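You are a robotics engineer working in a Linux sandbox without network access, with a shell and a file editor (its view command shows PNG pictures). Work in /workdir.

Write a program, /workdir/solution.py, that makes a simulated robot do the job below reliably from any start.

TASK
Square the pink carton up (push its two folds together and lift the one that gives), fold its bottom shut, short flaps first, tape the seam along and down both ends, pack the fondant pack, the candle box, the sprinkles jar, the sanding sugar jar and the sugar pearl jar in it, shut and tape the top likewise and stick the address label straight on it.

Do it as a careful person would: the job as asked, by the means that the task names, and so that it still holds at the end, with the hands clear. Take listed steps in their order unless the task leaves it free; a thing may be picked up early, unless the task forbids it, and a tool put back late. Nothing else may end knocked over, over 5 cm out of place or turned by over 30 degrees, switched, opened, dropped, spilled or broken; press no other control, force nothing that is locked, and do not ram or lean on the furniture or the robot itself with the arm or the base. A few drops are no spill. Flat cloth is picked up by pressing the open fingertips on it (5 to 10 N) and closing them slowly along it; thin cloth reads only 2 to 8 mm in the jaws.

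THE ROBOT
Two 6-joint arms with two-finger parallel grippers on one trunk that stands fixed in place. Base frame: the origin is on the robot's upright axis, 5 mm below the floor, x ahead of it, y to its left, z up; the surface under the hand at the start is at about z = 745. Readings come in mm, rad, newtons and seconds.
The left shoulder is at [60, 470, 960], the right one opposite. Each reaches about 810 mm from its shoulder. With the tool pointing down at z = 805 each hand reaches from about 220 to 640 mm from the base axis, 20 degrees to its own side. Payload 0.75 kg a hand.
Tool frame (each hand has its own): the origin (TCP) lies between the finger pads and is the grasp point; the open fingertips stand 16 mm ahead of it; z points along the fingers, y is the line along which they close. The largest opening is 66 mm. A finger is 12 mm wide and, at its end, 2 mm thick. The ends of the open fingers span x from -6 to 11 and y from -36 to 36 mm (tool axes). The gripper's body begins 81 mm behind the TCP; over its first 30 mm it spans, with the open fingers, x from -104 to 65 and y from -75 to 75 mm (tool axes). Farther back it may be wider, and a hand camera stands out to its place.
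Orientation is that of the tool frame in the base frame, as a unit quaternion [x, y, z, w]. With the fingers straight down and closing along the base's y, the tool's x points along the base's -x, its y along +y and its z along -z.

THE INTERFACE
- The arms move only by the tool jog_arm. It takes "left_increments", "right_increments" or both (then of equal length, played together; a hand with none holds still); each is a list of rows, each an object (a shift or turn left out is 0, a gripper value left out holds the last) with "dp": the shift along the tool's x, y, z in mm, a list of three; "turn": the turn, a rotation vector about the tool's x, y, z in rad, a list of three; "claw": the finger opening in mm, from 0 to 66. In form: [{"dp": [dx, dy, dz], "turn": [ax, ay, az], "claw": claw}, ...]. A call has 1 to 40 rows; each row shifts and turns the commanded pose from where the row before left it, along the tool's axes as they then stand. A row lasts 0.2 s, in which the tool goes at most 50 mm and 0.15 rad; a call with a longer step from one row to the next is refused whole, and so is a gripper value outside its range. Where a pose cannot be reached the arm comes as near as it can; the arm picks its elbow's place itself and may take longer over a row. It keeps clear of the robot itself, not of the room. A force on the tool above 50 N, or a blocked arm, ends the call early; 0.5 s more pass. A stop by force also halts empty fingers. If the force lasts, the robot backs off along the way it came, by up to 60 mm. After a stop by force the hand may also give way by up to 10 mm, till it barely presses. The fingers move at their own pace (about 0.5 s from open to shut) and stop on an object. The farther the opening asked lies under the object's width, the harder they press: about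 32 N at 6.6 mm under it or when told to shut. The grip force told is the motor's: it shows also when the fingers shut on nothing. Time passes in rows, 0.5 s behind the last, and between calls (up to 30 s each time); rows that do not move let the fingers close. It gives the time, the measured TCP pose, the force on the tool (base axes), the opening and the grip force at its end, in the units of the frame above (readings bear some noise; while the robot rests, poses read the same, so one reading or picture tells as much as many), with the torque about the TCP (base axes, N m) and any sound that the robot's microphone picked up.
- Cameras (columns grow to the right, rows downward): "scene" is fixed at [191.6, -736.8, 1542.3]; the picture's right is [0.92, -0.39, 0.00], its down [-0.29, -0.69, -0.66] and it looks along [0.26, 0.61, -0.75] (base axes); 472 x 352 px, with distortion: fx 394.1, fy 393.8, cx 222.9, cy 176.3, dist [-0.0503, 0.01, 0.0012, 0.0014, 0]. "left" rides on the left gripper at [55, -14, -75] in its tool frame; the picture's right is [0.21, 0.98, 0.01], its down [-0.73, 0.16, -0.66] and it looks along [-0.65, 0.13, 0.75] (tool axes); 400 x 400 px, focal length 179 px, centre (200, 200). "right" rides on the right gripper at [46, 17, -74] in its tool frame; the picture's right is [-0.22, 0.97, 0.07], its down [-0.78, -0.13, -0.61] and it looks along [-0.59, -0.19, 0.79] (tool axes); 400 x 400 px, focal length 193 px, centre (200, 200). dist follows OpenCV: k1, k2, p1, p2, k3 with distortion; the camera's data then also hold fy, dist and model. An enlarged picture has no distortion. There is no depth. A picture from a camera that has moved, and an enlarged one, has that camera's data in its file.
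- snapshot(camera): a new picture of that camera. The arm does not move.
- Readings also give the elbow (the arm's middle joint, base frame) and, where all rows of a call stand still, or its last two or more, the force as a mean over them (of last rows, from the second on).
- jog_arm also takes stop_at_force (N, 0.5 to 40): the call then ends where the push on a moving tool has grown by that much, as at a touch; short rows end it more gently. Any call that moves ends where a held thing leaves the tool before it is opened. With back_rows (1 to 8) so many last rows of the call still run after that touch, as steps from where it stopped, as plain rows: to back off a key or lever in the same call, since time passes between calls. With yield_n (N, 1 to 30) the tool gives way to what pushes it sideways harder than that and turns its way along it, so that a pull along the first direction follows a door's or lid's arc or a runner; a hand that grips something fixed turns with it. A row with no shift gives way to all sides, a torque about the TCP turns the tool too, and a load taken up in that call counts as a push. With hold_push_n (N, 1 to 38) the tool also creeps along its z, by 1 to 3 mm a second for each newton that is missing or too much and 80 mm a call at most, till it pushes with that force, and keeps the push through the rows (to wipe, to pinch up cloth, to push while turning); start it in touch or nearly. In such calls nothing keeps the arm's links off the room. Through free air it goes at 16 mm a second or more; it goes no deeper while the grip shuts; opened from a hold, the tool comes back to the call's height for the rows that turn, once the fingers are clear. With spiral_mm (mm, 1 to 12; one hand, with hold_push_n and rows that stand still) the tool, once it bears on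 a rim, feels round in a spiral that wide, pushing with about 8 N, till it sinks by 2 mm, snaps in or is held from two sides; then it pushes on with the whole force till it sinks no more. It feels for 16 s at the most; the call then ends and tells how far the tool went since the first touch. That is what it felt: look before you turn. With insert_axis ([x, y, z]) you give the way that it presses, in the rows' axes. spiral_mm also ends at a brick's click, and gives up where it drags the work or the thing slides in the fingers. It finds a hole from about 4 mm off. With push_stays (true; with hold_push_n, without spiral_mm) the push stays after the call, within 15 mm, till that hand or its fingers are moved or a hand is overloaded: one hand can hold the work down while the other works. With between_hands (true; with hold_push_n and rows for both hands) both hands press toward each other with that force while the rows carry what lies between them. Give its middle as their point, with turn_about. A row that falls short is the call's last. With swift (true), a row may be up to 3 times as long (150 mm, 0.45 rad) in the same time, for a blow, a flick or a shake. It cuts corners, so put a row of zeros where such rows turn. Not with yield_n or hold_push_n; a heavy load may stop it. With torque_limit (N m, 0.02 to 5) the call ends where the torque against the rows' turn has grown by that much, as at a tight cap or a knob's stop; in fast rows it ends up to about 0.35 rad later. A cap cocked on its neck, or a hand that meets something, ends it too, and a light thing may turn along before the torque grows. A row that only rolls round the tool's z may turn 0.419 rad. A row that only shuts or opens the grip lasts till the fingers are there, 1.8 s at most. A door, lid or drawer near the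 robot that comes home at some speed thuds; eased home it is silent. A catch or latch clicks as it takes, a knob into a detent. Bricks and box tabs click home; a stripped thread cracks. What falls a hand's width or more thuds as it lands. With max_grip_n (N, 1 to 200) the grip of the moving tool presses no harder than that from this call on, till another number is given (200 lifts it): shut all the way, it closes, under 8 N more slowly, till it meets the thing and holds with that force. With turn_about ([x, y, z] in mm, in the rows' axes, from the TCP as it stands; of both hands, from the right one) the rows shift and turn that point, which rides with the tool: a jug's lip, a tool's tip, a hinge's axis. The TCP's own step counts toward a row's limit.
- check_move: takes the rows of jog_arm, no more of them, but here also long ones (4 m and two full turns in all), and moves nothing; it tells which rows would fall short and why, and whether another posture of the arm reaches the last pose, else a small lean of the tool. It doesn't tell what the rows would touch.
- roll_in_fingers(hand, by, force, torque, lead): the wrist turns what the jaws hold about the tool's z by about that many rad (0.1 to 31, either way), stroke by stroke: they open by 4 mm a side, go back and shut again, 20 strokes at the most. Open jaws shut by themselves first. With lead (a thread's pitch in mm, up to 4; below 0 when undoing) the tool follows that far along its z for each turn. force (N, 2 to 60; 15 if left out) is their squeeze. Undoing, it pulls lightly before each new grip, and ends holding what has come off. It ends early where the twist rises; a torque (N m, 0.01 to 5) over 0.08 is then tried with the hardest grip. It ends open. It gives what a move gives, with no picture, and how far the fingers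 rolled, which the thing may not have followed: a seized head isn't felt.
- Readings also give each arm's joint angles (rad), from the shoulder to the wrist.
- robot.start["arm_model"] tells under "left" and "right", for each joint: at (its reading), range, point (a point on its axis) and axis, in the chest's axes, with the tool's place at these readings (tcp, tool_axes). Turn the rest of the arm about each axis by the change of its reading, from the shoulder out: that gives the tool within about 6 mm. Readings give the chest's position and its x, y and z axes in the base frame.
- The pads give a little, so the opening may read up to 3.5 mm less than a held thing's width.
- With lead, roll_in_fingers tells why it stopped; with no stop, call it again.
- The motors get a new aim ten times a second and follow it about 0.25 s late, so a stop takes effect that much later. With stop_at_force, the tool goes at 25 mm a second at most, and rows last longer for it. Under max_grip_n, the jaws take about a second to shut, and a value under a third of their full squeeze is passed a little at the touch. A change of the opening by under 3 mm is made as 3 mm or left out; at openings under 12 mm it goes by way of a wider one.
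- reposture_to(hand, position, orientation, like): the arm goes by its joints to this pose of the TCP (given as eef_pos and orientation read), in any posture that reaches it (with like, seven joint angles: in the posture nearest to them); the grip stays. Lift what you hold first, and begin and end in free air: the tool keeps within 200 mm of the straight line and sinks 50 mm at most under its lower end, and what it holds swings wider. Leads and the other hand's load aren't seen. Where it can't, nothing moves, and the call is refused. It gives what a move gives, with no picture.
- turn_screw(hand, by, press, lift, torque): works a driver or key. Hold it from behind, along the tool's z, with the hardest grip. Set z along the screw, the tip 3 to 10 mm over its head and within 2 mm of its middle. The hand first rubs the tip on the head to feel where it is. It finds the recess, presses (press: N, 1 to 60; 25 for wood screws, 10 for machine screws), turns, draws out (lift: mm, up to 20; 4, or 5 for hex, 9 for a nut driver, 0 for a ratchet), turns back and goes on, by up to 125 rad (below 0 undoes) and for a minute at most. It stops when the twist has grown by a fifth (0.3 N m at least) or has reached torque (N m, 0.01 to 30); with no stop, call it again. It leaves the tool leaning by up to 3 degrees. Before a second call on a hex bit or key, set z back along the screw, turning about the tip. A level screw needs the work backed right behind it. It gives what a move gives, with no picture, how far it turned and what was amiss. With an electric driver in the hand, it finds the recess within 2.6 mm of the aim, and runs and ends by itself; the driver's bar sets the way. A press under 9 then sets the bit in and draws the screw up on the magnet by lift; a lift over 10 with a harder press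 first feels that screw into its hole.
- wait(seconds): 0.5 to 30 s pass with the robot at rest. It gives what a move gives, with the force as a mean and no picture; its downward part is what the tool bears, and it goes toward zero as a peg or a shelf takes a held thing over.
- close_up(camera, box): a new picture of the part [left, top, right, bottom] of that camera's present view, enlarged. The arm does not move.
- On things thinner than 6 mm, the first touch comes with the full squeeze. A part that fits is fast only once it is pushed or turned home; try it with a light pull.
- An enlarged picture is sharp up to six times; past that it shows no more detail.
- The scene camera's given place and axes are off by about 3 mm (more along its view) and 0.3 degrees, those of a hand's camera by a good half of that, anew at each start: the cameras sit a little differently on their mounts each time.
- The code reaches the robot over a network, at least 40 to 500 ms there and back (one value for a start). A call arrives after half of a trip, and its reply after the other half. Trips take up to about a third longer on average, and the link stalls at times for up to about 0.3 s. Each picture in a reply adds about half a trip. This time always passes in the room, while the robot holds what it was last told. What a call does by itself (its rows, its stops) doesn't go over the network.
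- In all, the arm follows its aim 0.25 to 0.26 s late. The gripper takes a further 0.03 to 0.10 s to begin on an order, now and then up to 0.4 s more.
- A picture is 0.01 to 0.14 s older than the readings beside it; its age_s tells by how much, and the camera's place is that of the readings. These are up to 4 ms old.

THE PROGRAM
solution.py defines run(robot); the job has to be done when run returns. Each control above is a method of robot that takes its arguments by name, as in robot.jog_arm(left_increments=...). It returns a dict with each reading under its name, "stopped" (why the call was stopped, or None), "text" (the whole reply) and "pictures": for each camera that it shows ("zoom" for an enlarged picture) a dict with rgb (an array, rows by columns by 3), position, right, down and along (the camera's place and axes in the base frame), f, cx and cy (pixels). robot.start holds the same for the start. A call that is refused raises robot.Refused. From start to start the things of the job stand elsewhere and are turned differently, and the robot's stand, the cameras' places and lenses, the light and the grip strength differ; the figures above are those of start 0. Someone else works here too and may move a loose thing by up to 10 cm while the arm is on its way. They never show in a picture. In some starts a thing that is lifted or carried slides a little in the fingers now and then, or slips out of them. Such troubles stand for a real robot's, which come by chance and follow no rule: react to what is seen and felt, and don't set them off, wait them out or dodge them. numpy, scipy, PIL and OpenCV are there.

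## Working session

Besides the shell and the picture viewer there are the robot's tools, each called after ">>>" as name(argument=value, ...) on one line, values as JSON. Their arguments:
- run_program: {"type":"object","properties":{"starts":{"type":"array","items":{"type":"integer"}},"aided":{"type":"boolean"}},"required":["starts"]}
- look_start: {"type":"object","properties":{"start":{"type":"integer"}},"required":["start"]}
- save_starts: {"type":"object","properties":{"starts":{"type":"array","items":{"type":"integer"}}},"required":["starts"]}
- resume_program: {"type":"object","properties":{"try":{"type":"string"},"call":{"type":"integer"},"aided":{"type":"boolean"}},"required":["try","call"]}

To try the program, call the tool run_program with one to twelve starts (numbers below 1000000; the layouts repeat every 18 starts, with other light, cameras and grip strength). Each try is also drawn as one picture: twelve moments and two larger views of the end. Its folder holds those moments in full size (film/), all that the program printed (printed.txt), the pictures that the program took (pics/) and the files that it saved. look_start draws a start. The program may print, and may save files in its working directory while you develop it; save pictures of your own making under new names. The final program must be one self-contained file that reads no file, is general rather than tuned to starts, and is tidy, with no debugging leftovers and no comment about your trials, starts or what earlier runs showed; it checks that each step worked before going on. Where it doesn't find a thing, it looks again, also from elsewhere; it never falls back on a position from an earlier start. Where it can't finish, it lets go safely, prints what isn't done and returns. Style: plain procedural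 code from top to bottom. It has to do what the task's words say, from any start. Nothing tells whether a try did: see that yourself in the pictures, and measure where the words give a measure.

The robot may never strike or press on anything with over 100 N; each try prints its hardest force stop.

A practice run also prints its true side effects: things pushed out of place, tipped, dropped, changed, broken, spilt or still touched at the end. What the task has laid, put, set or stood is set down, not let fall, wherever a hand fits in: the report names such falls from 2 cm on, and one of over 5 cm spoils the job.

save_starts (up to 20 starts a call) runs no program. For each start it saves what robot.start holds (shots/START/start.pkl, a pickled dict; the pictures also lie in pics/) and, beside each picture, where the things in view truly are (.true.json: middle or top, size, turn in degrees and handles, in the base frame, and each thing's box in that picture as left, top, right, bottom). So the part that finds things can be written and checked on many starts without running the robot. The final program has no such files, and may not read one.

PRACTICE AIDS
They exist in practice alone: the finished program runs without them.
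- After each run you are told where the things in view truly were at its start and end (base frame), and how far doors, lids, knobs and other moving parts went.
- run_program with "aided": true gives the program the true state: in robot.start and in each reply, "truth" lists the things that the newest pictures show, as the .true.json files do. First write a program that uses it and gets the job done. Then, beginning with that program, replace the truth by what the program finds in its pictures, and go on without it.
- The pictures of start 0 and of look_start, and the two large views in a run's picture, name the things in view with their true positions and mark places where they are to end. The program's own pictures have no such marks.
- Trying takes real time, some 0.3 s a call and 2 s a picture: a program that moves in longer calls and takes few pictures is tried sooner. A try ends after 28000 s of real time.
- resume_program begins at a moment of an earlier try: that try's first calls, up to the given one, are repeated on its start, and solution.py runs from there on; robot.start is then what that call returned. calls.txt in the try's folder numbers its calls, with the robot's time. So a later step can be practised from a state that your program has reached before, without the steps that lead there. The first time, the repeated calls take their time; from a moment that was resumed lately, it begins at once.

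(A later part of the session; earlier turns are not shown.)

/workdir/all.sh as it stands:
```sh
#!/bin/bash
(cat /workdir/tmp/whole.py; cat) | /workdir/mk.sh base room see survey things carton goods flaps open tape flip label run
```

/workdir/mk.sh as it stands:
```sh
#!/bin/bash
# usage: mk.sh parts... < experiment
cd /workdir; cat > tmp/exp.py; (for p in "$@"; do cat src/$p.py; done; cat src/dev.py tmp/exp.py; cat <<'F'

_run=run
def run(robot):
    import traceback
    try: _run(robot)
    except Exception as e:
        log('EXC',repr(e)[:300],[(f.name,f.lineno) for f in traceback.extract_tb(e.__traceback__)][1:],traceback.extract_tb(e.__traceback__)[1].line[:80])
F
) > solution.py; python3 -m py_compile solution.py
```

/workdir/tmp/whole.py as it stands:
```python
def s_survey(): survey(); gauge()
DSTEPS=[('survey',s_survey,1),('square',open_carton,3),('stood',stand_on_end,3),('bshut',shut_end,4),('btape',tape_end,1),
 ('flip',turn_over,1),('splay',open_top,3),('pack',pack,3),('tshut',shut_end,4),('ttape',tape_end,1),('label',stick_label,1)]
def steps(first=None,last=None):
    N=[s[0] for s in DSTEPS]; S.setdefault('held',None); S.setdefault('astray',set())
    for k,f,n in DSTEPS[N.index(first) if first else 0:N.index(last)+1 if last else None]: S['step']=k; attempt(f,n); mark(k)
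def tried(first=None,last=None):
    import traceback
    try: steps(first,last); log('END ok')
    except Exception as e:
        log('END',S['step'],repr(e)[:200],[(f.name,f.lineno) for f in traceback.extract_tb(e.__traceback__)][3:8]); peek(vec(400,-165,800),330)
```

View /workdir/tmp/ends189.png

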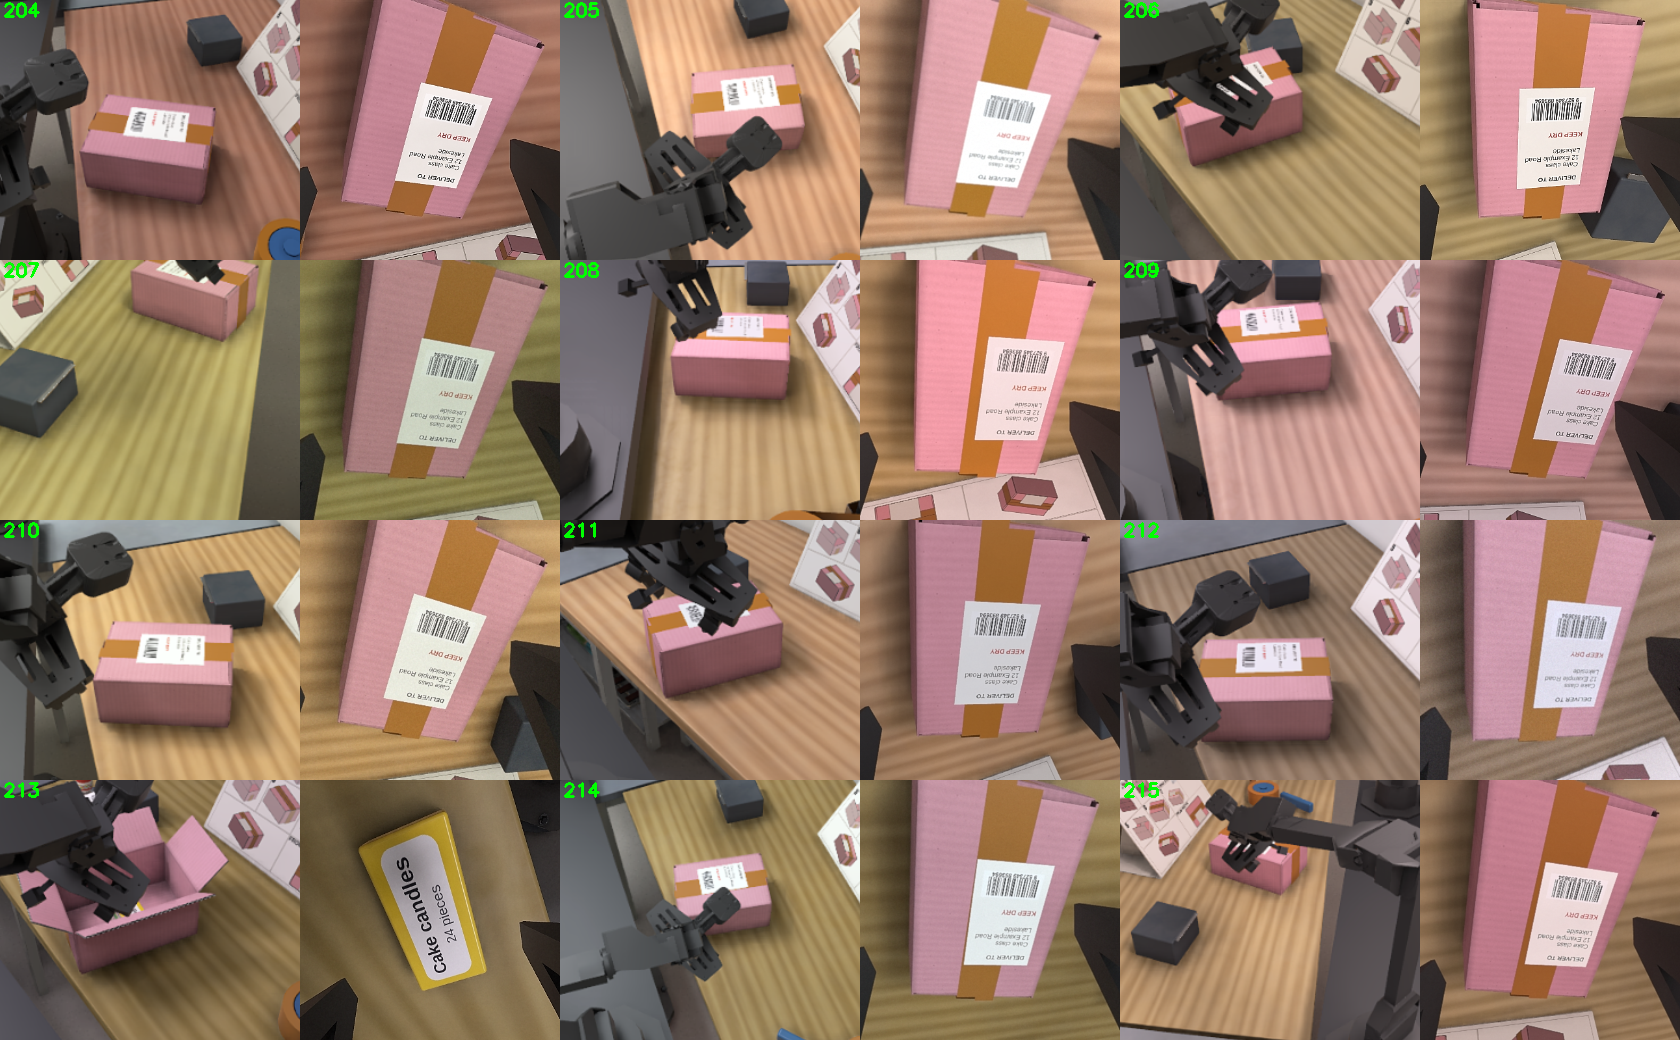

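View /workdir/runs/189_start213/film.png

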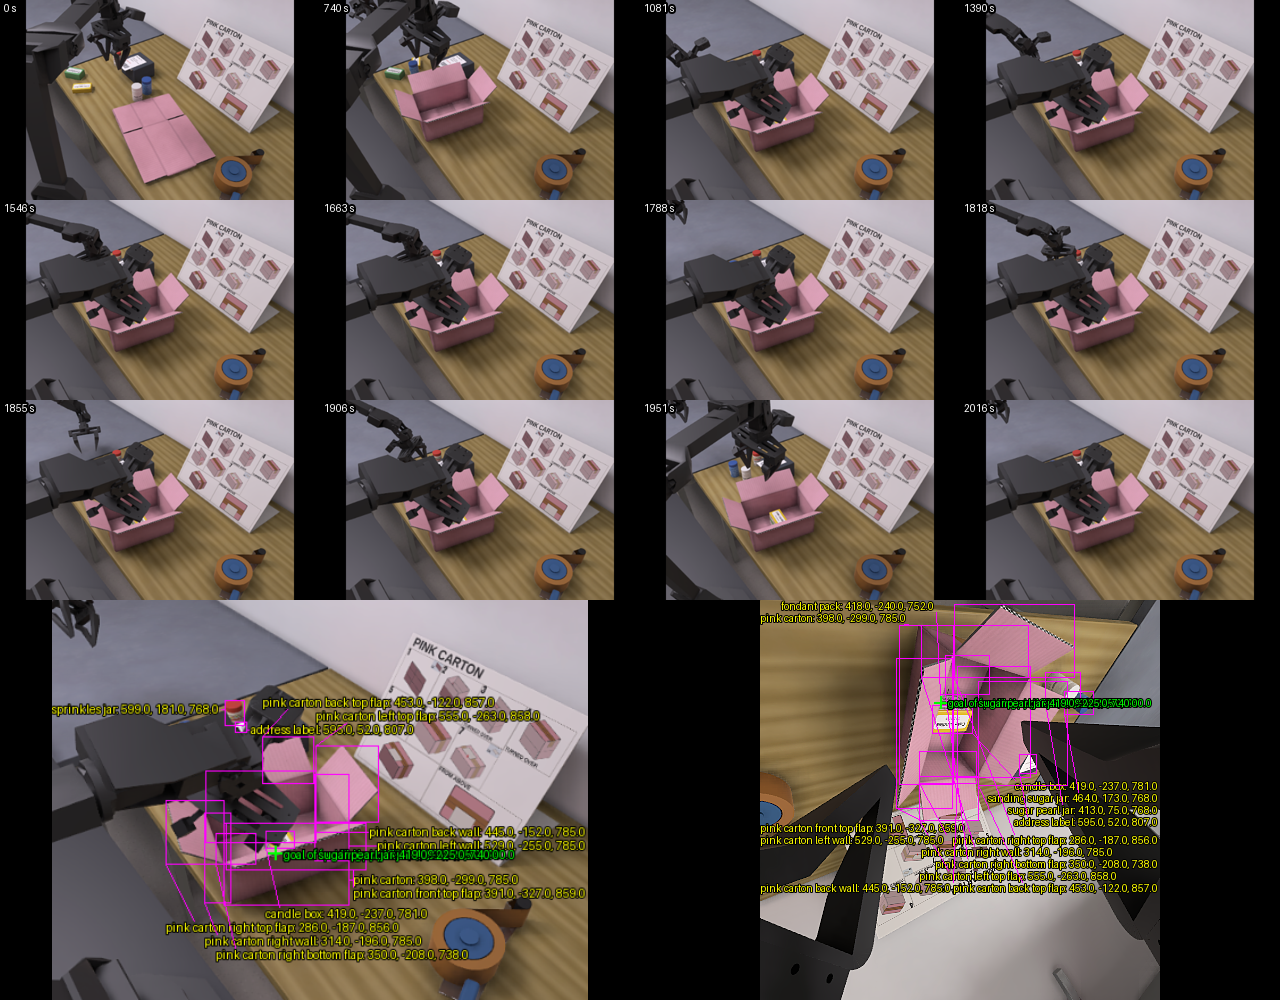

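View /workdir/tmp/tails189.png

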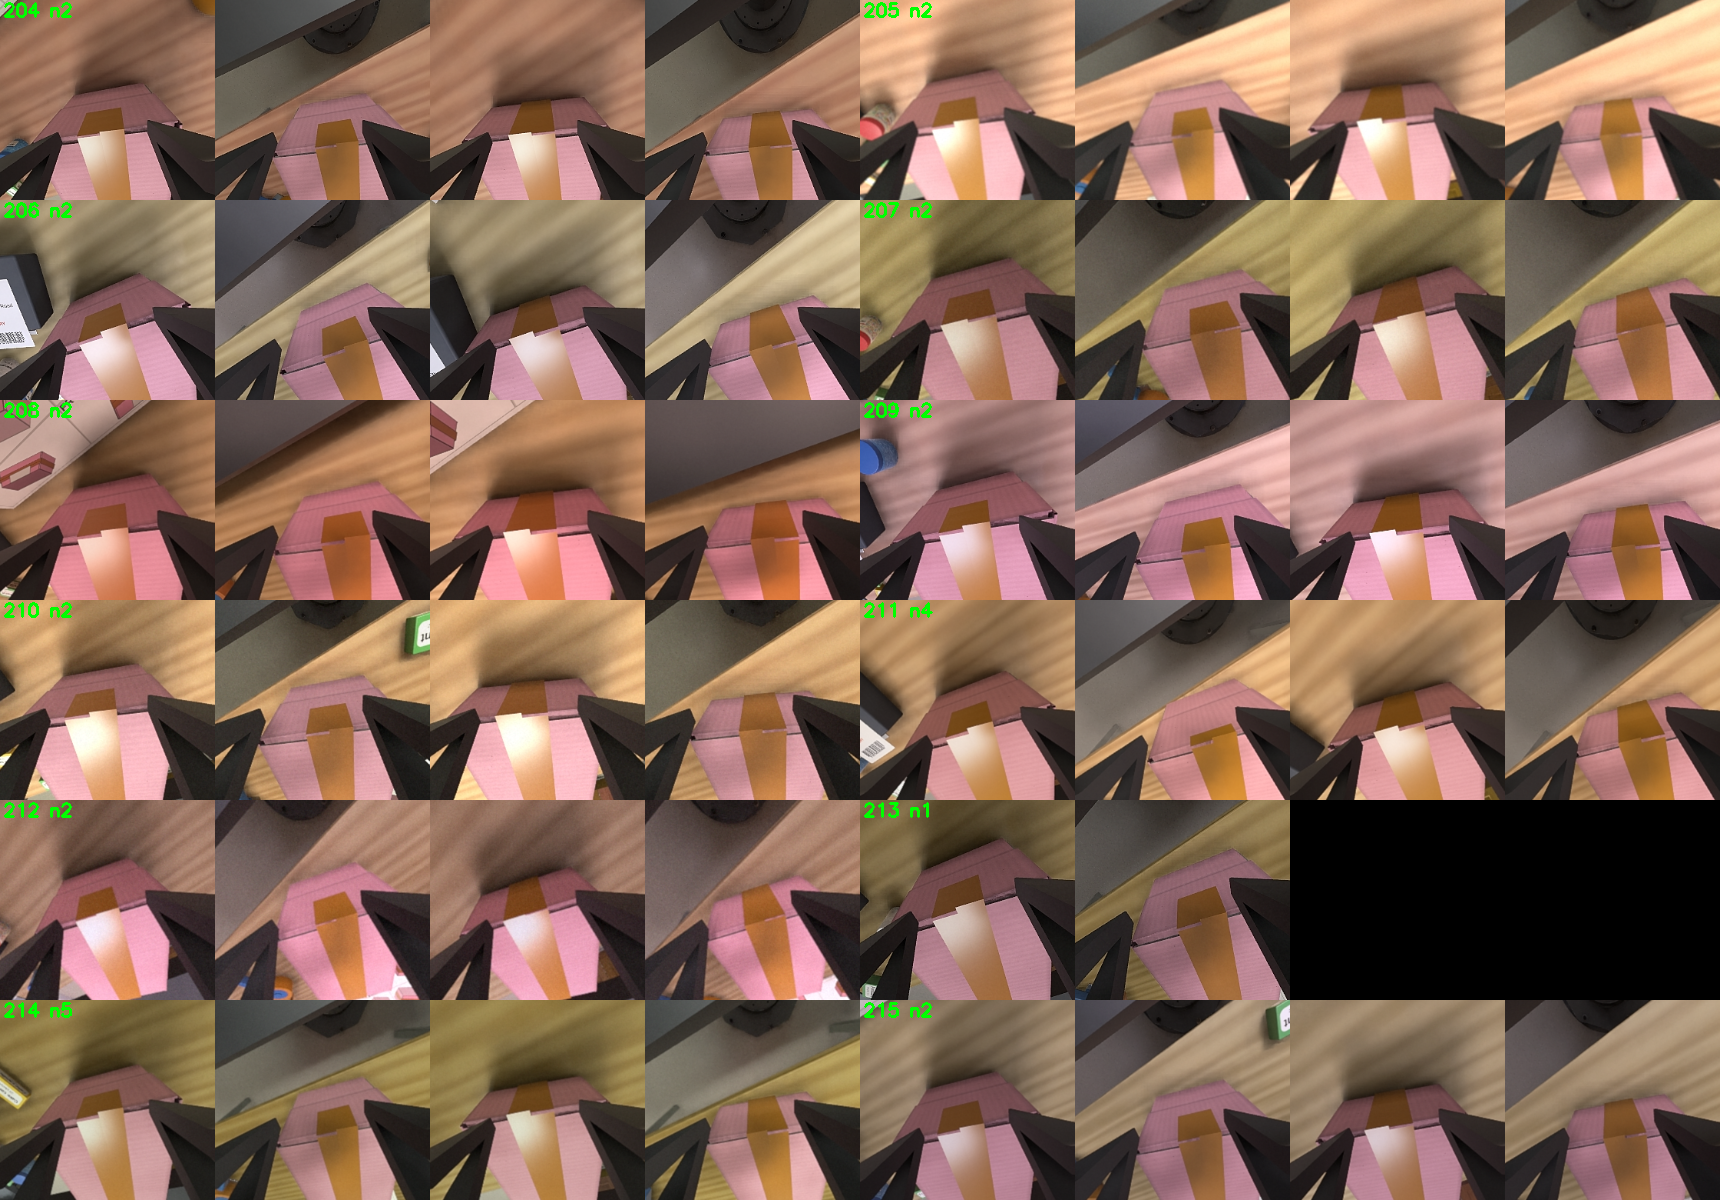

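```bash
cd /workdir && ls runs/189_start213/pics | tail -60 | tr '\n' ' '; sed -n 480,600p runs/189_start213/calls.txt | awk '{printf "%s:%s:%s ", $1,$2,substr($4,1,4)}'; echo; cat src/things.py src/survey.py
```

```text
938_left.json 938_left.png 939_scene.json 939_scene.png 943_left.json 943_left.png 946_left.json 946_left.png 948_left.json 948_left.png 950_left.json 950_left.png 952_scene.json 952_scene.png 955_left.json 955_left.png 956_right.json 956_right.png 957_scene.json 957_scene.png 961_left.json 961_left.png 962_scene.json 962_scene.png 965_left.json 965_left.png 966_right.json 966_right.png 967_scene.json 967_scene.png 971_left.json 971_left.png 972_scene.json 972_scene.png 975_left.json 975_left.png 976_right.json 976_right.png 977_scene.json 977_scene.png 981_left.json 981_left.png 982_scene.json 982_scene.png 985_left.json 985_left.png 986_right.json 986_right.png 987_scene.json 987_scene.png 991_left.json 991_left.png 992_scene.json 992_scene.png 995_left.json 995_left.png 996_right.json 996_right.png 997_scene.json 997_scene.png 480:912.2:snap 481:914.1:jog_ 482:918.2:jog_ 483:921.5:jog_ 484:921.7:snap 485:923.7:jog_ 486:924.0:snap 487:926.2:jog_ 488:926.5:snap 489:928.4:jog_ 490:928.7:snap 491:932.7:jog_ 492:933.0:snap 493:934.7:jog_ 494:936.5:jog_ 495:936.9:snap 496:937.3:snap 497:937.8:snap 498:939.2:jog_ 499:941.0:jog_ 500:945.3:jog_ 501:945.6:snap 502:946.1:snap 503:949.9:jog_ 504:951.7:jog_ 505:952.0:snap 506:952.4:snap 507:952.9:snap 508:954.3:jog_ 509:956.1:jog_ 510:961.0:jog_ 511:961.3:snap 512:961.7:snap 513:963.2:jog_ 514:964.8:jog_ 515:967.8:jog_ 516:969.2:jog_ 517:971.1:jog_ 518:976.6:jog_ 519:978.8:jog_ 520:983.3:jog_ 521:988.5:jog_ 522:990.4:jog_ 523:990.6:snap 524:991.1:snap 525:991.6:snap 526:993.0:jog_ 527:996.2:jog_ 528:1000.6:jog_ 529:1000.9:snap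 530:1001.4:snap 531:1003.3:jog_ 532:1006.9:jog_ 533:1010.1:jog_ 534:1010.5:snap 535:1012.4:jog_ 536:1012.7:snap 537:1014.9:jog_ 538:1015.2:snap 539:1017.0:jog_ 540:1018.1:repo 541:1018.4:snap 542:1022.4:jog_ 543:1022.7:snap 544:1024.4:jog_ 545:1026.2:jog_ 546:1026.5:snap 547:1027.0:snap 548:1027.4:snap 549:1028.8:jog_ 550:1030.7:jog_ 551:1036.4:jog_ 552:1036.7:snap 553:1037.2:snap 554:1038.5:jog_ 555:1040.2:jog_ 556:1043.2:jog_ 557:1044.6:jog_ 558:1046.3:jog_ 559:1055.1:jog_ 560:1057.1:jog_ 561:1062.0:jog_ 562:1067.4:jog_ 563:1069.2:jog_ 564:1069.5:snap 565:1070.0:snap 566:1070.5:snap 567:1071.8:jog_ 568:1073.7:jog_ 569:1079.8:jog_ 570:1080.1:snap 571:1080.6:snap 572:1087.0:jog_ 573:1088.8:jog_ 574:1089.8:repo 575:1090.1:snap 576:1090.5:snap 577:1091.0:snap 578:1092.4:jog_ 579:1094.3:jog_ 580:1099.5:jog_ 581:1099.8:snap 582:1100.3:snap 583:1101.7:jog_ 584:1103.3:jog_ 585:1106.1:jog_ 586:1108.0:jog_ 587:1109.7:jog_ 588:1113.7:jog_ 589:1115.7:jog_ 590:1120.1:jog_ 591:1126.5:jog_ 592:1128.4:jog_ 593:1128.7:snap 594:1129.1:snap 595:1129.6:snap 596:1131.0:jog_ 597:1132.8:jog_ 598:1140.3:jog_ 599:1140.6:snap 600:1141.1:snap 


# ---------------------------------------------------------------- finding the things on the table

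PINK = (0.32, 0.06)     # the carton's tint in a camera without a colour cast
FARTHEST = 740          # from the robot's axis: neither hand takes up the goods or the label beyond this
# The colour, shape, usual size and spread of the size of each thing.
KINDS = {"leaflet": ("white", "sheet", (40, 420, 2), (0.01, 0.01, 0.01)),
         "label": ("white", "sheet", (114, 76, 74.5), (0.01, 0.01, 1)), "gun": ("blue", "gun", (128, 20, 43.5), (0.01, 0.01, 0.01)),
         "fondant pack": ("green", "box", (76, 45, 32), (5, 4, 3)), "candle box": ("yellow", "box", (79, 42, 25), (5, 4, 3)),
         "red jar": ("red", "jar", (45, 45, 69), (3, 0.01, 6)), "blue jar": ("blue", "jar", (45, 45, 69), (3, 0.01, 6)),
         "white jar": ("white", "jar", (45, 45, 69), (3, 0.01, 6))}


def closed(mask):
    return cv2.morphologyEx(np.uint8(mask), cv2.MORPH_CLOSE, np.ones((5, 5)))


def hulls(mask):
    filled = mask.copy()
    for patch in cv2.findContours(closed(mask), cv2.RETR_LIST, cv2.CHAIN_APPROX_SIMPLE)[0]:
        cv2.fillConvexPoly(filled, cv2.convexHull(patch), 1)
    return filled


def coloured(view, colour):
    """Where a picture shows a colour, with the white print on a pack. The carton's pink tells the camera's colour cast."""
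    cast = S["pink"][view["camera"]] - PINK
    red, blue = np.moveaxis(view["tint"] - cast, -1, 0)
    wood = S["wood"][view["camera"]] - cast
    masks = {"red": (red > 0.62) & (blue > -0.3), "blue": blue - red > 0.4, "green": (red < -0.1) & (blue < -0.1),
             "yellow": (np.abs(red - 0.1) < 0.18) & (blue < min(wood[1] - 0.22, -0.45)),
             "white": (np.hypot(red, blue) < 0.12) & (view["light"] > 0.8 * S["bright"][view["camera"]])}
    mask, white = np.uint8(masks[colour] & (view["light"] > 55)), closed(masks["white"])
    if colour in ("green", "yellow"):
        count, labels = cv2.connectedComponents(white)
        within = np.bincount(labels.ravel(), hulls(mask).ravel(), count) / np.bincount(labels.ravel())
        mask = hulls(mask | swollen(white & (within[labels] > 0.2), 2 if view["camera"] in HANDS else 1))
    return np.float32(white if colour == "white" else mask)


def not_table(view):
    """Where a picture shows something else than the table, the carton and the robot."""
    plain = likeness(view, S["wood"][view["camera"]], (0.09, 0.15)) + pink(view, 0.05)
    return np.float32(closed((plain < 0.3) | (sum(coloured(view, colour) for colour in ("red", "blue", "white")) > 0)))


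def papers(view):
    """Where a picture shows the leaflet and the label, unless something stands before them."""
    leaflet = S["things"]["leaflet"]
    face = leaflet["centre"] + vec((0, 1, 1), (0, -1, 1), (0, -1, -1), (0, 1, -1)) * (leaflet["size"] / 2 + 8) @ leaflet["axes"].T
    return swollen(covered(view, np.vstack([[face], thing_faces("sheet", *S["seen"]["label"])])), 2)


def prisms(shape, length, width, height):
    """The parts of a thing that bear its colour: each one's outline from above, its foot and its top."""
    square, circle = vec((1, 1), (-1, 1), (-1, -1), (1, -1)) / 2, 0.51 * np.array([heading(deg)[:2] for deg in range(0, 360, 30)])
    return {"sheet": [(square * (length, width), height - 0.2, height)], "box": [(square * (length, width), 0, height)],
            "jar": [(circle * length, height - 14, height)], "whole jar": [(0.97 * circle * length, 0, height)],
            "lying jar": [(square * (length, width * c), height * (1 - s) / 2, height * (1 + s) / 2)
                          for c, s, _ in map(heading, (15, 45, 75))],
            "gun": [(square * (length, width) + (4, 0), 14.5, height), (circle * 75 + (132, 27), 54, 55)]}[shape]


def thing_faces(shape, x, y, yaw, *size):
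    faces = []
    for ring, foot, top in prisms(shape, *size):
        low, high = np.insert(ring, 2, foot, 1), np.insert(ring, 2, top, 1)
        faces += [(low[i - 1], low[i], high[i], high[i - 1]) for i in range(len(ring))]
        faces += [(high[i], high[i + 1], high[-i - 2], high[-i - 1]) for i in range(len(ring) // 2 - 1)]
    return np.array(faces) @ spin(UP, yaw).T + (x, y, S["table"])


def shape_of(name, size):
    return "lying jar" if "jar" in name and size[0] > size[2] else KINDS[name][1]


def note(name, numbers):
    """Keep a thing's place, turn and size, and the room that it takes. A lying jar's turn points to its lid."""
    shape = shape_of(name, numbers[3:])
    numbers[2] = numbers[2] if shape in ("gun", "lying jar") else wrap(numbers[2], 180)
    numbers[4] = numbers[3] if shape == "jar" else numbers[4]
    S["seen"][name] = numbers
    foot, axes, (length, width, height) = vec(*numbers[:2], S["table"]), spin(UP, numbers[2]), numbers[3:]
    middle, size = {"leaflet": ((50, 0, 130), (10, 420, 297)), "label": ((14, 0, 37.5), (142, 120, 75)),
                    "gun": ((132, 27, 29), (112, 112, 58))}.get(name, ((0, 0, height / 2), (length + 1.5, width + 1.5, height)))
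    S["things"][name] = block(foot + axes @ middle, axes @ spin(vec(0, 1, 0), 26 * (name == "leaflet")), size, shape in ("jar", "gun"))
    S["things"][name]["lying"] = shape == "lying jar"
    if name == "gun":
        S["things"]["handle"] = block(foot + 29 * UP, axes, (122, 22, 30))
        S["things"]["roller"] = block(foot + axes @ (195, -25, 29), axes, (105, 45, 58))


def likeliest(name, views, maps, size, allowed):
    """The likeliest of the allowed places for a thing: how well it fits, its x and y, and its turn."""
    shape = shape_of(name, size)
    grid = plan_grid(S["table"] + (size[2] / 2 if shape == "lying jar" else size[2] - 3))
    hidden = [(blackish(view) | (pink(view) > 0.5) & ("height" in S)) & (name != "label") for view in views]
    plans = np.array([sample(np.where(behind & (shown == 0), np.nan, shown), project(view, grid))
                      for view, shown, behind in zip(views, maps, hidden)])
    plan, places = np.float32(np.nansum(plans, 0) / np.maximum(np.isfinite(plans).sum(0) + 0.2, min(len(views) / 2, 2.2))), []
    for yaw in range(-90, {"jar": -89, "gun": 270}.get(shape, 90), 10):
        body = np.zeros((121, 121), np.uint8)
        for ring, _, _ in prisms(shape, *size):
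            cv2.fillConvexPoly(body, np.int32(480 + 2 * ring @ spin(UP, yaw)[1::-1, :2].T), 1, shift=3)
        border = swollen(body, 4) & ~swollen(body, 1)
        score = allowed * cv2.filter2D(plan, -1, np.float32(body / body.sum() - border / border.sum()), borderType=cv2.BORDER_CONSTANT)
        places.append((score.max(), *grid.reshape(-1, 3)[score.argmax(), :2], yaw))
    return max(places)


def sides(name):
    """A thing's length, width and height on each of the sides that it may have come to rest on."""
    small, middle, large = np.sort(S["seen"][name][3:])
    return {"jar": [(small, middle, large), (large, middle, small)],
            "box": [(large, middle, small), (large, small, middle)]}.get(KINDS[name][1], [S["seen"][name][3:]])


def showing(name, shape, views):
    """For each view, where it may show a thing in that shape: a jar's lid and a pack by their colour, a jar's body by any."""
    maps = [not_table(view) if " jar" in shape else coloured(view, KINDS[name][0]) for view in views]
    if name == "white jar" or " jar" in shape:
        maps = [np.where(papers(view) & (shown > 0), np.nan, shown) for view, shown in zip(views, maps)]
    return maps


def seek(name, views, within=140, sizes=None):
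    """Look for a thing in the views, so far from where it was last seen. Tells whether it was found."""
    colour, _, usual, spread = KINDS[name]
    grid, allowed, found = plan_grid(S["table"] + 15), S["top"].copy(), []
    if name in S["seen"]:
        usual, spread = S["seen"][name][3:], (0.01, 0.01, 0.01)
        allowed &= np.linalg.norm(grid[..., :2] - S["seen"][name][:2], axis=2) < within
    if name not in ("leaflet", "gun") and (colour == "white" or sizes):
        allowed &= (gaps(grid + 55 * UP, [S["things"]["leaflet"]]) > 25) & (np.linalg.norm(grid[..., :2], axis=2) < FARTHEST)
    allowed &= gaps(grid, obstacles(name) if "jar" in name else S["carton blocks"]) > 5
    for size in sizes or [usual]:
        shape = shape_of(name, size)
        maps = showing(name, shape, views)
        score, *place = likeliest(name, views, maps, size, allowed)

        def scene(numbers):
            faces = thing_faces(shape, *numbers)
            return [(view, faces) for view in views]

        numbers, doubt = fit(scene, np.r_[place, size], np.r_[8, 8, 0.01 if shape == "jar" else 8, spread], maps, (6, 4, 3, 2))
        inside, around = agreement(views, maps, thing_faces(shape, *numbers))
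        seen_log(name, numbers, score, doubt, f'{shape} {inside:.2f} {around:.2f}')
        plain = {"jar": score > 0.42 if sizes else score > 0.52 and around < 0.18,
                 "lying jar": inside - around > 0.4}.get(shape, inside > 0.35)
        if shape == "jar" and sizes:
            inside, around = agreement(views, showing(name, "whole jar", views), thing_faces("whole jar", *numbers))
        if (plain or name not in S["seen"]) and score > 0.12 and doubt[:2].max() < 4 + 9 * (name == "leaflet"):
            found.append((inside - around, numbers))
    if found:
        note(name, max(found, key=lambda one: one[0])[1])
        if shape_of(name, S["seen"][name][3:]) == "lying jar":
            find_lid(name, views)
    return bool(found)


def find_lid(name, views):
    """Turn what is noted of a lying jar round if its other end shows more of the lid's colour."""
    thing, hue = S["things"][name], {"red": (1, 0), "blue": (0, 1), "white": (-1, 1)}[KINDS[name][0]]
    ends = lattice((0.32, 0.46, 4), (-0.2, 0.2, 5), (0.45, 0, 1)) * vec([(1, 1, 1)], [(-1, 1, 1)])
    ends = thing["centre"] + ends * thing["size"] @ thing["axes"].T
    lid, foot = np.array([np.median(sample(np.where(blackish(view), np.nan, view["tint"] @ hue), project(view, ends)), 1)
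                          for view in views]).T
    log('lid', 100 * lid, 100 * foot)
    note(name, S["seen"][name] + (0, 0, 180 * (np.nansum(foot - lid) > 0.02), 0, 0, 0))


def look_for(name, hand):
    """Find a thing anew from where the hand is, or else from elsewhere. Tells whether the hand could stay."""
    views, just_found = [snap(hand), snap("scene")], S.pop("found", None) == name
    if seek(name, views):
        if KINDS[name][1] == "box":
            seek(name, [enlarged(views[0], S["things"][name]["centre"], 80)], 40)
        return True
    if not just_found:
        search(name)
    return just_found


def search(name):
    """Look all over the table for a thing that has been moved or has fallen."""
    travel(**{hand: aloft(hand, *aimed(hand), 250) for hand in HANDS})
    stand_back()
    for hand in ("right",) if name == "gun" else HANDS:
        views = []
        for x, y in ((300, 330), (420, 200), (260, 40), (380, 60)):
            place = vec(x, SIDE[hand] * y - 170 * (hand == "right"), S["table"])
            travel(**{hand: onto(hand, looking(place + 330 * UP, place + (100, 0, 0), 0))})
            views.append(snap(hand))
        stand_back([hand])
        if seek(name, views + [snap("scene")], 2000, sides(name)):
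            S["found"] = name
            return
    raise Failed(f"the {name} is not to be seen")


def find_table(views):
    """Note the table's tint, and which points of the plan lie on the table."""
    grid, plans = plan_grid(S["table"]), []
    S["wood"], S["bright"] = {}, {}
    for camera in S["pink"]:
        own = [view for view in views if view["camera"] == camera]
        seen = np.vstack([sample(np.dstack([view["tint"], view["light"], pink(view)]), project(view, grid[45:110:2, 60:270:2]))
                          for view in own])
        S["wood"][camera], S["bright"][camera] = np.median(seen[seen[..., 3] < 0.3][:, :2], 0), np.median(seen[seen[..., 3] > 0.7][:, 2])
        plans += [sample(pink(view) + likeness(view, S["wood"][camera], (0.07, 0.12)), project(view, grid)) for view in own]
    bare = np.nansum(plans, 0) / (np.isfinite(plans).sum(0) + 0.5) > 0.45
    _, labels, stats, _ = cv2.connectedComponentsWithStats(swollen(~swollen(~bare, 3), 3).astype(np.uint8))
    top = np.zeros(bare.shape, np.uint8)
    cv2.fillConvexPoly(top, cv2.convexHull(cv2.findNonZero(np.uint8(labels == 1 + stats[1:, 4].argmax()))), 1)
    S["top"] = top > 0
    S["edge"] = grid[S["top"] & (np.abs(grid[..., 1] - WORK_Y) < 30)][:, 0].min()


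def on_table(points):
    """How far the points lie inside the table's edge."""
    inside = 4 * cv2.distanceTransform(np.uint8(S["top"]), cv2.DIST_L2, 5)
    return np.nan_to_num(sample(inside, (points[None, :, 1::-1] - plan_grid(0)[0, 0, 1::-1]) / 4)[0])


def survey():
    """Calibrate, and find the things on the table; if one is not found, look round again from higher up."""
    for higher in (0, 15, 30):
        begin(S["robot"], S["reading"])
        views, S["flat"] = calibrate(look_round(higher))
        for hand in HANDS:
            S["aim"][hand] = S["aim"][hand] + S["offset"][hand]
            S["command"][hand] = S["command"][hand][0] + S["base"][hand], S["command"][hand][1]
        find_table(views)
        S.update({"seen": {}, "things": {}, "carton blocks": []})
        inside, around = agreement(views, [pink(view) for view in views], flat_faces(*S["flat"], S["table"]))
        log('calibration', round(inside, 2), round(around, 2))
        missing = "carton" if inside - around < 0.4 else next((name for name in KINDS if not seek(name, views)), None)
        if not missing:
            return choose_work_place(175)
    raise Failed(f"the {missing} is not to be seen")


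# ---------------------------------------------------------------- the first look round

TABLE = 745.0           # roughly, till it is measured
MIDDLE = (440, -220)
WORK_Y = -165           # where the carton stands while it is shut and packed
# For each hand: the TCP's x, y and height, the spot on the table that it looks at, and its roll.
TOUR = ((((350, 130, 290), (400, 110), 0), ((300, -250, 270), MIDDLE, 0)),
        (((450, 200, 250), (540, 120), 90), ((280, -100, 170), MIDDLE, 30)),
        (((300, 270, 250), (370, 220), -60), ((300, -350, 170), MIDDLE, -30)),
        (((400, 50, 250), (520, 20), -30), ((250, -300, 270), MIDDLE, -150)),
        (((500, 100, 270), MIDDLE, -120), ((500, -450, 170), MIDDLE, -60)),
        (((450, 100, 270), MIDDLE, -30), ((450, -500, 280), (520, -500), -60)),
        (((500, 100, 270), MIDDLE, 60), ((400, -420, 250), (520, -520), 30)),
        (((250, -150, 270), MIDDLE, -120), ((380, -620, 260), (480, -600), 60)),
        (((250, 100, 270), MIDDLE, 150), ((250, -450, 270), MIDDLE, 120)),
        (((250, 0, 170), MIDDLE, 30), ((250, -500, 270), MIDDLE, 180)),
        (((250, 100, 270), MIDDLE, -90), ((300, -450, 270), MIDDLE, -150)))


def look_round(higher):
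    S["mount"] = {camera: np.zeros(6) for camera in HANDS + ("scene",)}
    views = [snap(camera) for camera in S["mount"]]
    for stop in TOUR:
        travel(**{hand: onto(hand, looking(vec(*p) + (TABLE + higher) * UP, vec(*spot, TABLE), roll))
                  for hand, (p, spot, roll) in zip(HANDS, stop)})
        views += [snap(hand) for hand in HANDS]
    return views + [snap("scene")]


def plan_grid(height, step=4.0):
    """Points on a level plane over the part of the table that the hands reach."""
    x, y = np.meshgrid(np.arange(120, 820, step), np.arange(-850, 520, step), indexing="ij")
    return np.dstack([x, y, np.full_like(x, height)])


def flat_faces(x, y, yaw, table):
    """The flat carton as it is seen from above, its middle at x, y."""
    a, b = heading(yaw), heading(yaw + 90)
    parts = [(-186, -35, -47, 47, 5, 10.5), (-35, 186, -50, 50, 10.5, 10)]
    for s in (1, -1):
        parts += [(-183, -35, 47 * s, 125.5 * s, 5, 10), (-35, 183, 50 * s, 127 * s, 11, 11.5)]
    return np.array([[vec(x, y, table + h) + s * a + t * b for s, t, h in ((s0, t0, h0), (s1, t0, h1), (s1, t1, h1), (s0, t1, h0))]
                     for s0, s1, t0, t1, h0, h1 in parts])


def spot_flat_carton(view):
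    """The middle and the turn of the pink oblong on the table, give or take a half turn."""
    grid = plan_grid(TABLE + 8)
    pixels = project(view, grid)
    tint = sample(view["tint"], pixels)
    tint = tint[(np.abs(tint[..., 0] - 0.35) < 0.2) & (sample(view["light"], pixels) > 100)]
    S["pink"] = {"scene": np.median(tint[np.argsort(tint @ (0.5, 1))[-2500:]], 0)}
    score, best = np.nan_to_num(sample(pink(view), pixels) - 0.5), []
    x, y = np.meshgrid(*[4.0 * np.arange(-57, 58)] * 2, indexing="ij")
    for yaw in range(-180, 0, 3):
        a = heading(yaw)
        oblong = (np.abs(x * a[0] + y * a[1]) < 185) & (np.abs(y * a[0] - x * a[1]) < 125)
        total = cv2.filter2D(score, -1, oblong.astype(np.float32) / oblong.sum(), borderType=cv2.BORDER_CONSTANT)
        best.append((total.max(), *grid.reshape(-1, 3)[total.argmax(), :2], yaw))
    return max(best)[1:]


def calibrate(views):
    """Find the flat carton, the table's height, and how far the joints and the cameras are off their readings."""
    x, y, yaw = spot_flat_carton(views[-1])
    inner = vec(x, y, TABLE) + 0.5 * (rims(flat_faces(x, y, yaw, TABLE)).reshape(1, -1, 3) - (x, y, TABLE))
    for hand in HANDS:
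        S["pink"][hand] = np.nanmedian(np.hstack([sample(np.where(view["light"][..., None] > 100, view["tint"], np.nan),
                                                         project(view, inner))
                                                  for view in views if view["camera"] == hand])[0], 0)
    maps = [pink(view) for view in views]

    def scene(numbers):
        S["offset"], S["base"] = dict(zip(HANDS, numbers[4:16].reshape(2, 6))), dict(zip(HANDS, numbers[16:22].reshape(2, 3)))
        S["mount"] = dict(zip(HANDS + ("scene",), numbers[22:].reshape(3, 6)))
        faces = flat_faces(*numbers[:4])
        return [(placed(view), faces) for view in views]

    spread = np.r_[15, 15, 4, 10, np.tile(np.radians([1.2, 1, 1, 3, 3, 4]), 2), np.tile([8, 2.5, 3], 2),
                   np.repeat([1.8, 0.003, 1.8, 0.003, 3, 0.005], 3)]
    numbers = fit(scene, np.r_[x, y, yaw, TABLE, np.zeros(36)], spread, maps, (30, 20, 12, 8, 5))[0]
    yaw += 180 * lies_reversed([view for view, _ in scene(numbers)], *numbers[:4], 1)
    numbers = fit(scene, np.r_[x, y, yaw, TABLE, np.zeros(36)], spread, maps, (30, 20, 12, 8, 5, 4, 3, 2))[0]
    S["table"] = numbers[3]
    return [view for view, _ in scene(numbers)], numbers[:3]
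```

```bash
cd /workdir && cat > tmp/m.py <<'E'
import sys,cv2,numpy as np,glob
d=sys.argv[1]; ims=[]
for n in sys.argv[2:]:
    f=glob.glob(f'runs/{d}/pics/{int(n):03d}_*.png')
    if not f: continue
    im=cv2.resize(cv2.imread(f[0]),(400,400)); cv2.putText(im,n,(5,20),0,.7,(0,255,0),2); ims.append(im)
while len(ims)%4: ims.append(np.zeros((400,400,3),np.uint8))
cv2.imwrite('tmp/a.png',np.vstack([np.hstack(ims[i:i+4]) for i in range(0,len(ims),4)]))
E
sed -n 600,720p runs/189_start213/calls.txt | awk '{printf "%s:%s ", $1,substr($4,1,4)}'; ls runs/189_start213/pics | grep -E "^6[0-9][0-9].*png" | tr '\n' ' '; python3 tmp/m.py 189_start213 981 982 938 943 946 948 950 952
```

```text
600:snap 601:jog_ 602:jog_ 603:snap 604:snap 605:snap 606:jog_ 607:jog_ 608:jog_ 609:snap 610:snap 611:jog_ 612:jog_ 613:jog_ 614:jog_ 615:jog_ 616:jog_ 617:jog_ 618:jog_ 619:jog_ 620:jog_ 621:jog_ 622:snap 623:snap 624:snap 625:jog_ 626:jog_ 627:jog_ 628:snap 629:snap 630:jog_ 631:jog_ 632:snap 633:snap 634:snap 635:jog_ 636:jog_ 637:jog_ 638:snap 639:snap 640:jog_ 641:jog_ 642:jog_ 643:jog_ 644:jog_ 645:jog_ 646:jog_ 647:jog_ 648:jog_ 649:jog_ 650:snap 651:snap 652:snap 653:jog_ 654:jog_ 655:jog_ 656:snap 657:snap 658:jog_ 659:jog_ 660:jog_ 661:jog_ 662:jog_ 663:jog_ 664:jog_ 665:jog_ 666:jog_ 667:repo 668:repo 669:jog_ 670:jog_ 671:jog_ 672:jog_ 673:jog_ 674:snap 675:snap 676:snap 677:jog_ 678:jog_ 679:repo 680:jog_ 681:snap 682:snap 683:jog_ 684:jog_ 685:snap 686:snap 687:snap 688:jog_ 689:jog_ 690:jog_ 691:snap 692:snap 693:jog_ 694:jog_ 695:jog_ 696:jog_ 697:jog_ 698:repo 699:jog_ 700:jog_ 701:jog_ 702:jog_ 703:jog_ 704:snap 705:snap 706:snap 707:jog_ 708:jog_ 709:jog_ 710:snap 711:snap 712:jog_ 713:jog_ 714:snap 715:snap 716:snap 717:jog_ 718:jog_ 719:repo 720:jog_ 601_left.png 602_right.png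 603_scene.png 607_left.png 608_scene.png 612_left.png 613_right.png 614_scene.png 618_left.png 619_scene.png 630_left.png 631_right.png 632_scene.png 636_left.png 637_scene.png 640_left.png 641_right.png 642_scene.png 646_left.png 647_scene.png 659_left.png 660_right.png 661_scene.png 665_left.png 666_scene.png 669_left.png 670_right.png 671_scene.png 675_left.png 676_scene.png 687_left.png 688_right.png 689_scene.png 693_left.png 694_scene.png 
```

View /workdir/tmp/a.png

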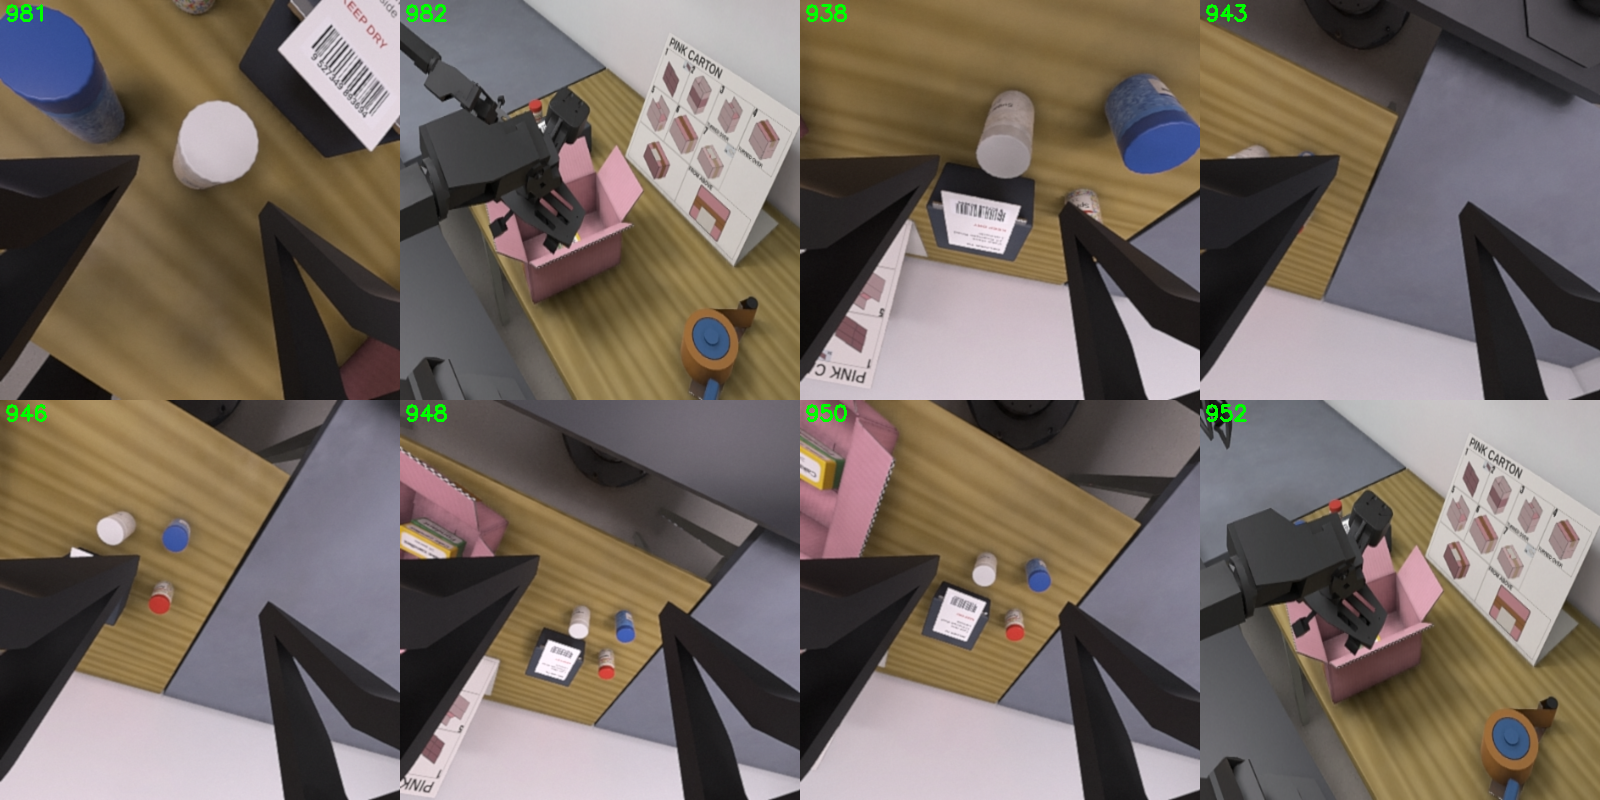

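```bash
cd /workdir && ls runs/189_start213/pics | grep -E "png" | sort -n | awk -F_ '$1>420 && $1<1060' | sed 's/.png//' | tr '\n' ' '; python3 tmp/m.py 189_start213 578 589 607 618 636 646 665 675 693 ; echo "def run(robot): dev_begin(robot); tried(None,'pack')" | ./all.sh
```

```text
421_scene 426_left 427_right 428_scene 433_left 434_scene 435_zoom 446_left 447_right 448_scene 451_right 452_scene 453_zoom 464_left 465_right 466_scene 467_right 469_left 470_right 471_scene 475_left 476_scene 477_zoom 488_left 489_right 490_scene 493_right 494_scene 495_zoom 505_left 506_right 507_scene 508_right 510_left 511_right 512_scene 516_left 517_scene 521_left 523_left 525_left 527_left 529_scene 532_left 533_right 534_scene 538_left 539_scene 542_left 543_right 544_scene 548_left 549_scene 560_left 561_right 562_scene 566_left 567_scene 571_left 573_left 575_left 578_left 580_scene 583_left 584_right 585_scene 589_left 590_scene 601_left 602_right 603_scene 607_left 608_scene 612_left 613_right 614_scene 618_left 619_scene 630_left 631_right 632_scene 636_left 637_scene 640_left 641_right 642_scene 646_left 647_scene 659_left 660_right 661_scene 665_left 666_scene 669_left 670_right 671_scene 675_left 676_scene 687_left 688_right 689_scene 693_left 694_scene 711_left 712_right 713_scene 718_left 719_scene 722_left 723_right 724_scene 728_left 729_scene 741_left 742_right 743_scene 747_left 748_scene 751_left 752_right 753_scene 758_left 759_scene 770_left 771_right 772_scene 776_left 777_scene 788_left 789_right 790_scene 794_left 795_scene 806_left 807_right 808_scene 812_left 813_scene 824_left 825_right 826_scene 830_left 831_scene 834_left 835_right 836_scene 840_left 841_scene 852_left 853_right 854_scene 858_left 859_scene 862_left 863_right 864_scene 868_left 869_scene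 880_left 881_right 882_scene 886_left 887_scene 895_left 897_left 899_left 901_left 903_scene 912_left 913_right 914_scene 918_left 919_scene 931_left 932_right 933_scene 938_left 939_scene 943_left 946_left 948_left 950_left 952_scene 955_left 956_right 957_scene 961_left 962_scene 965_left 966_right 967_scene 971_left 972_scene 975_left 976_right 977_scene 981_left 982_scene 985_left 986_right 987_scene 991_left 992_scene 995_left 996_right 997_scene 1001_left 1002_scene 1005_left 1006_right 1007_scene 1011_left 1012_scene 1015_left 1016_right 1017_scene 1021_left 1022_scene 1026_left 1028_left 1030_left 1032_left 1034_scene 1037_left 1038_right 1039_scene 1043_left 1044_scene 1047_left 1048_right 1049_scene 1053_left 1054_scene 
```

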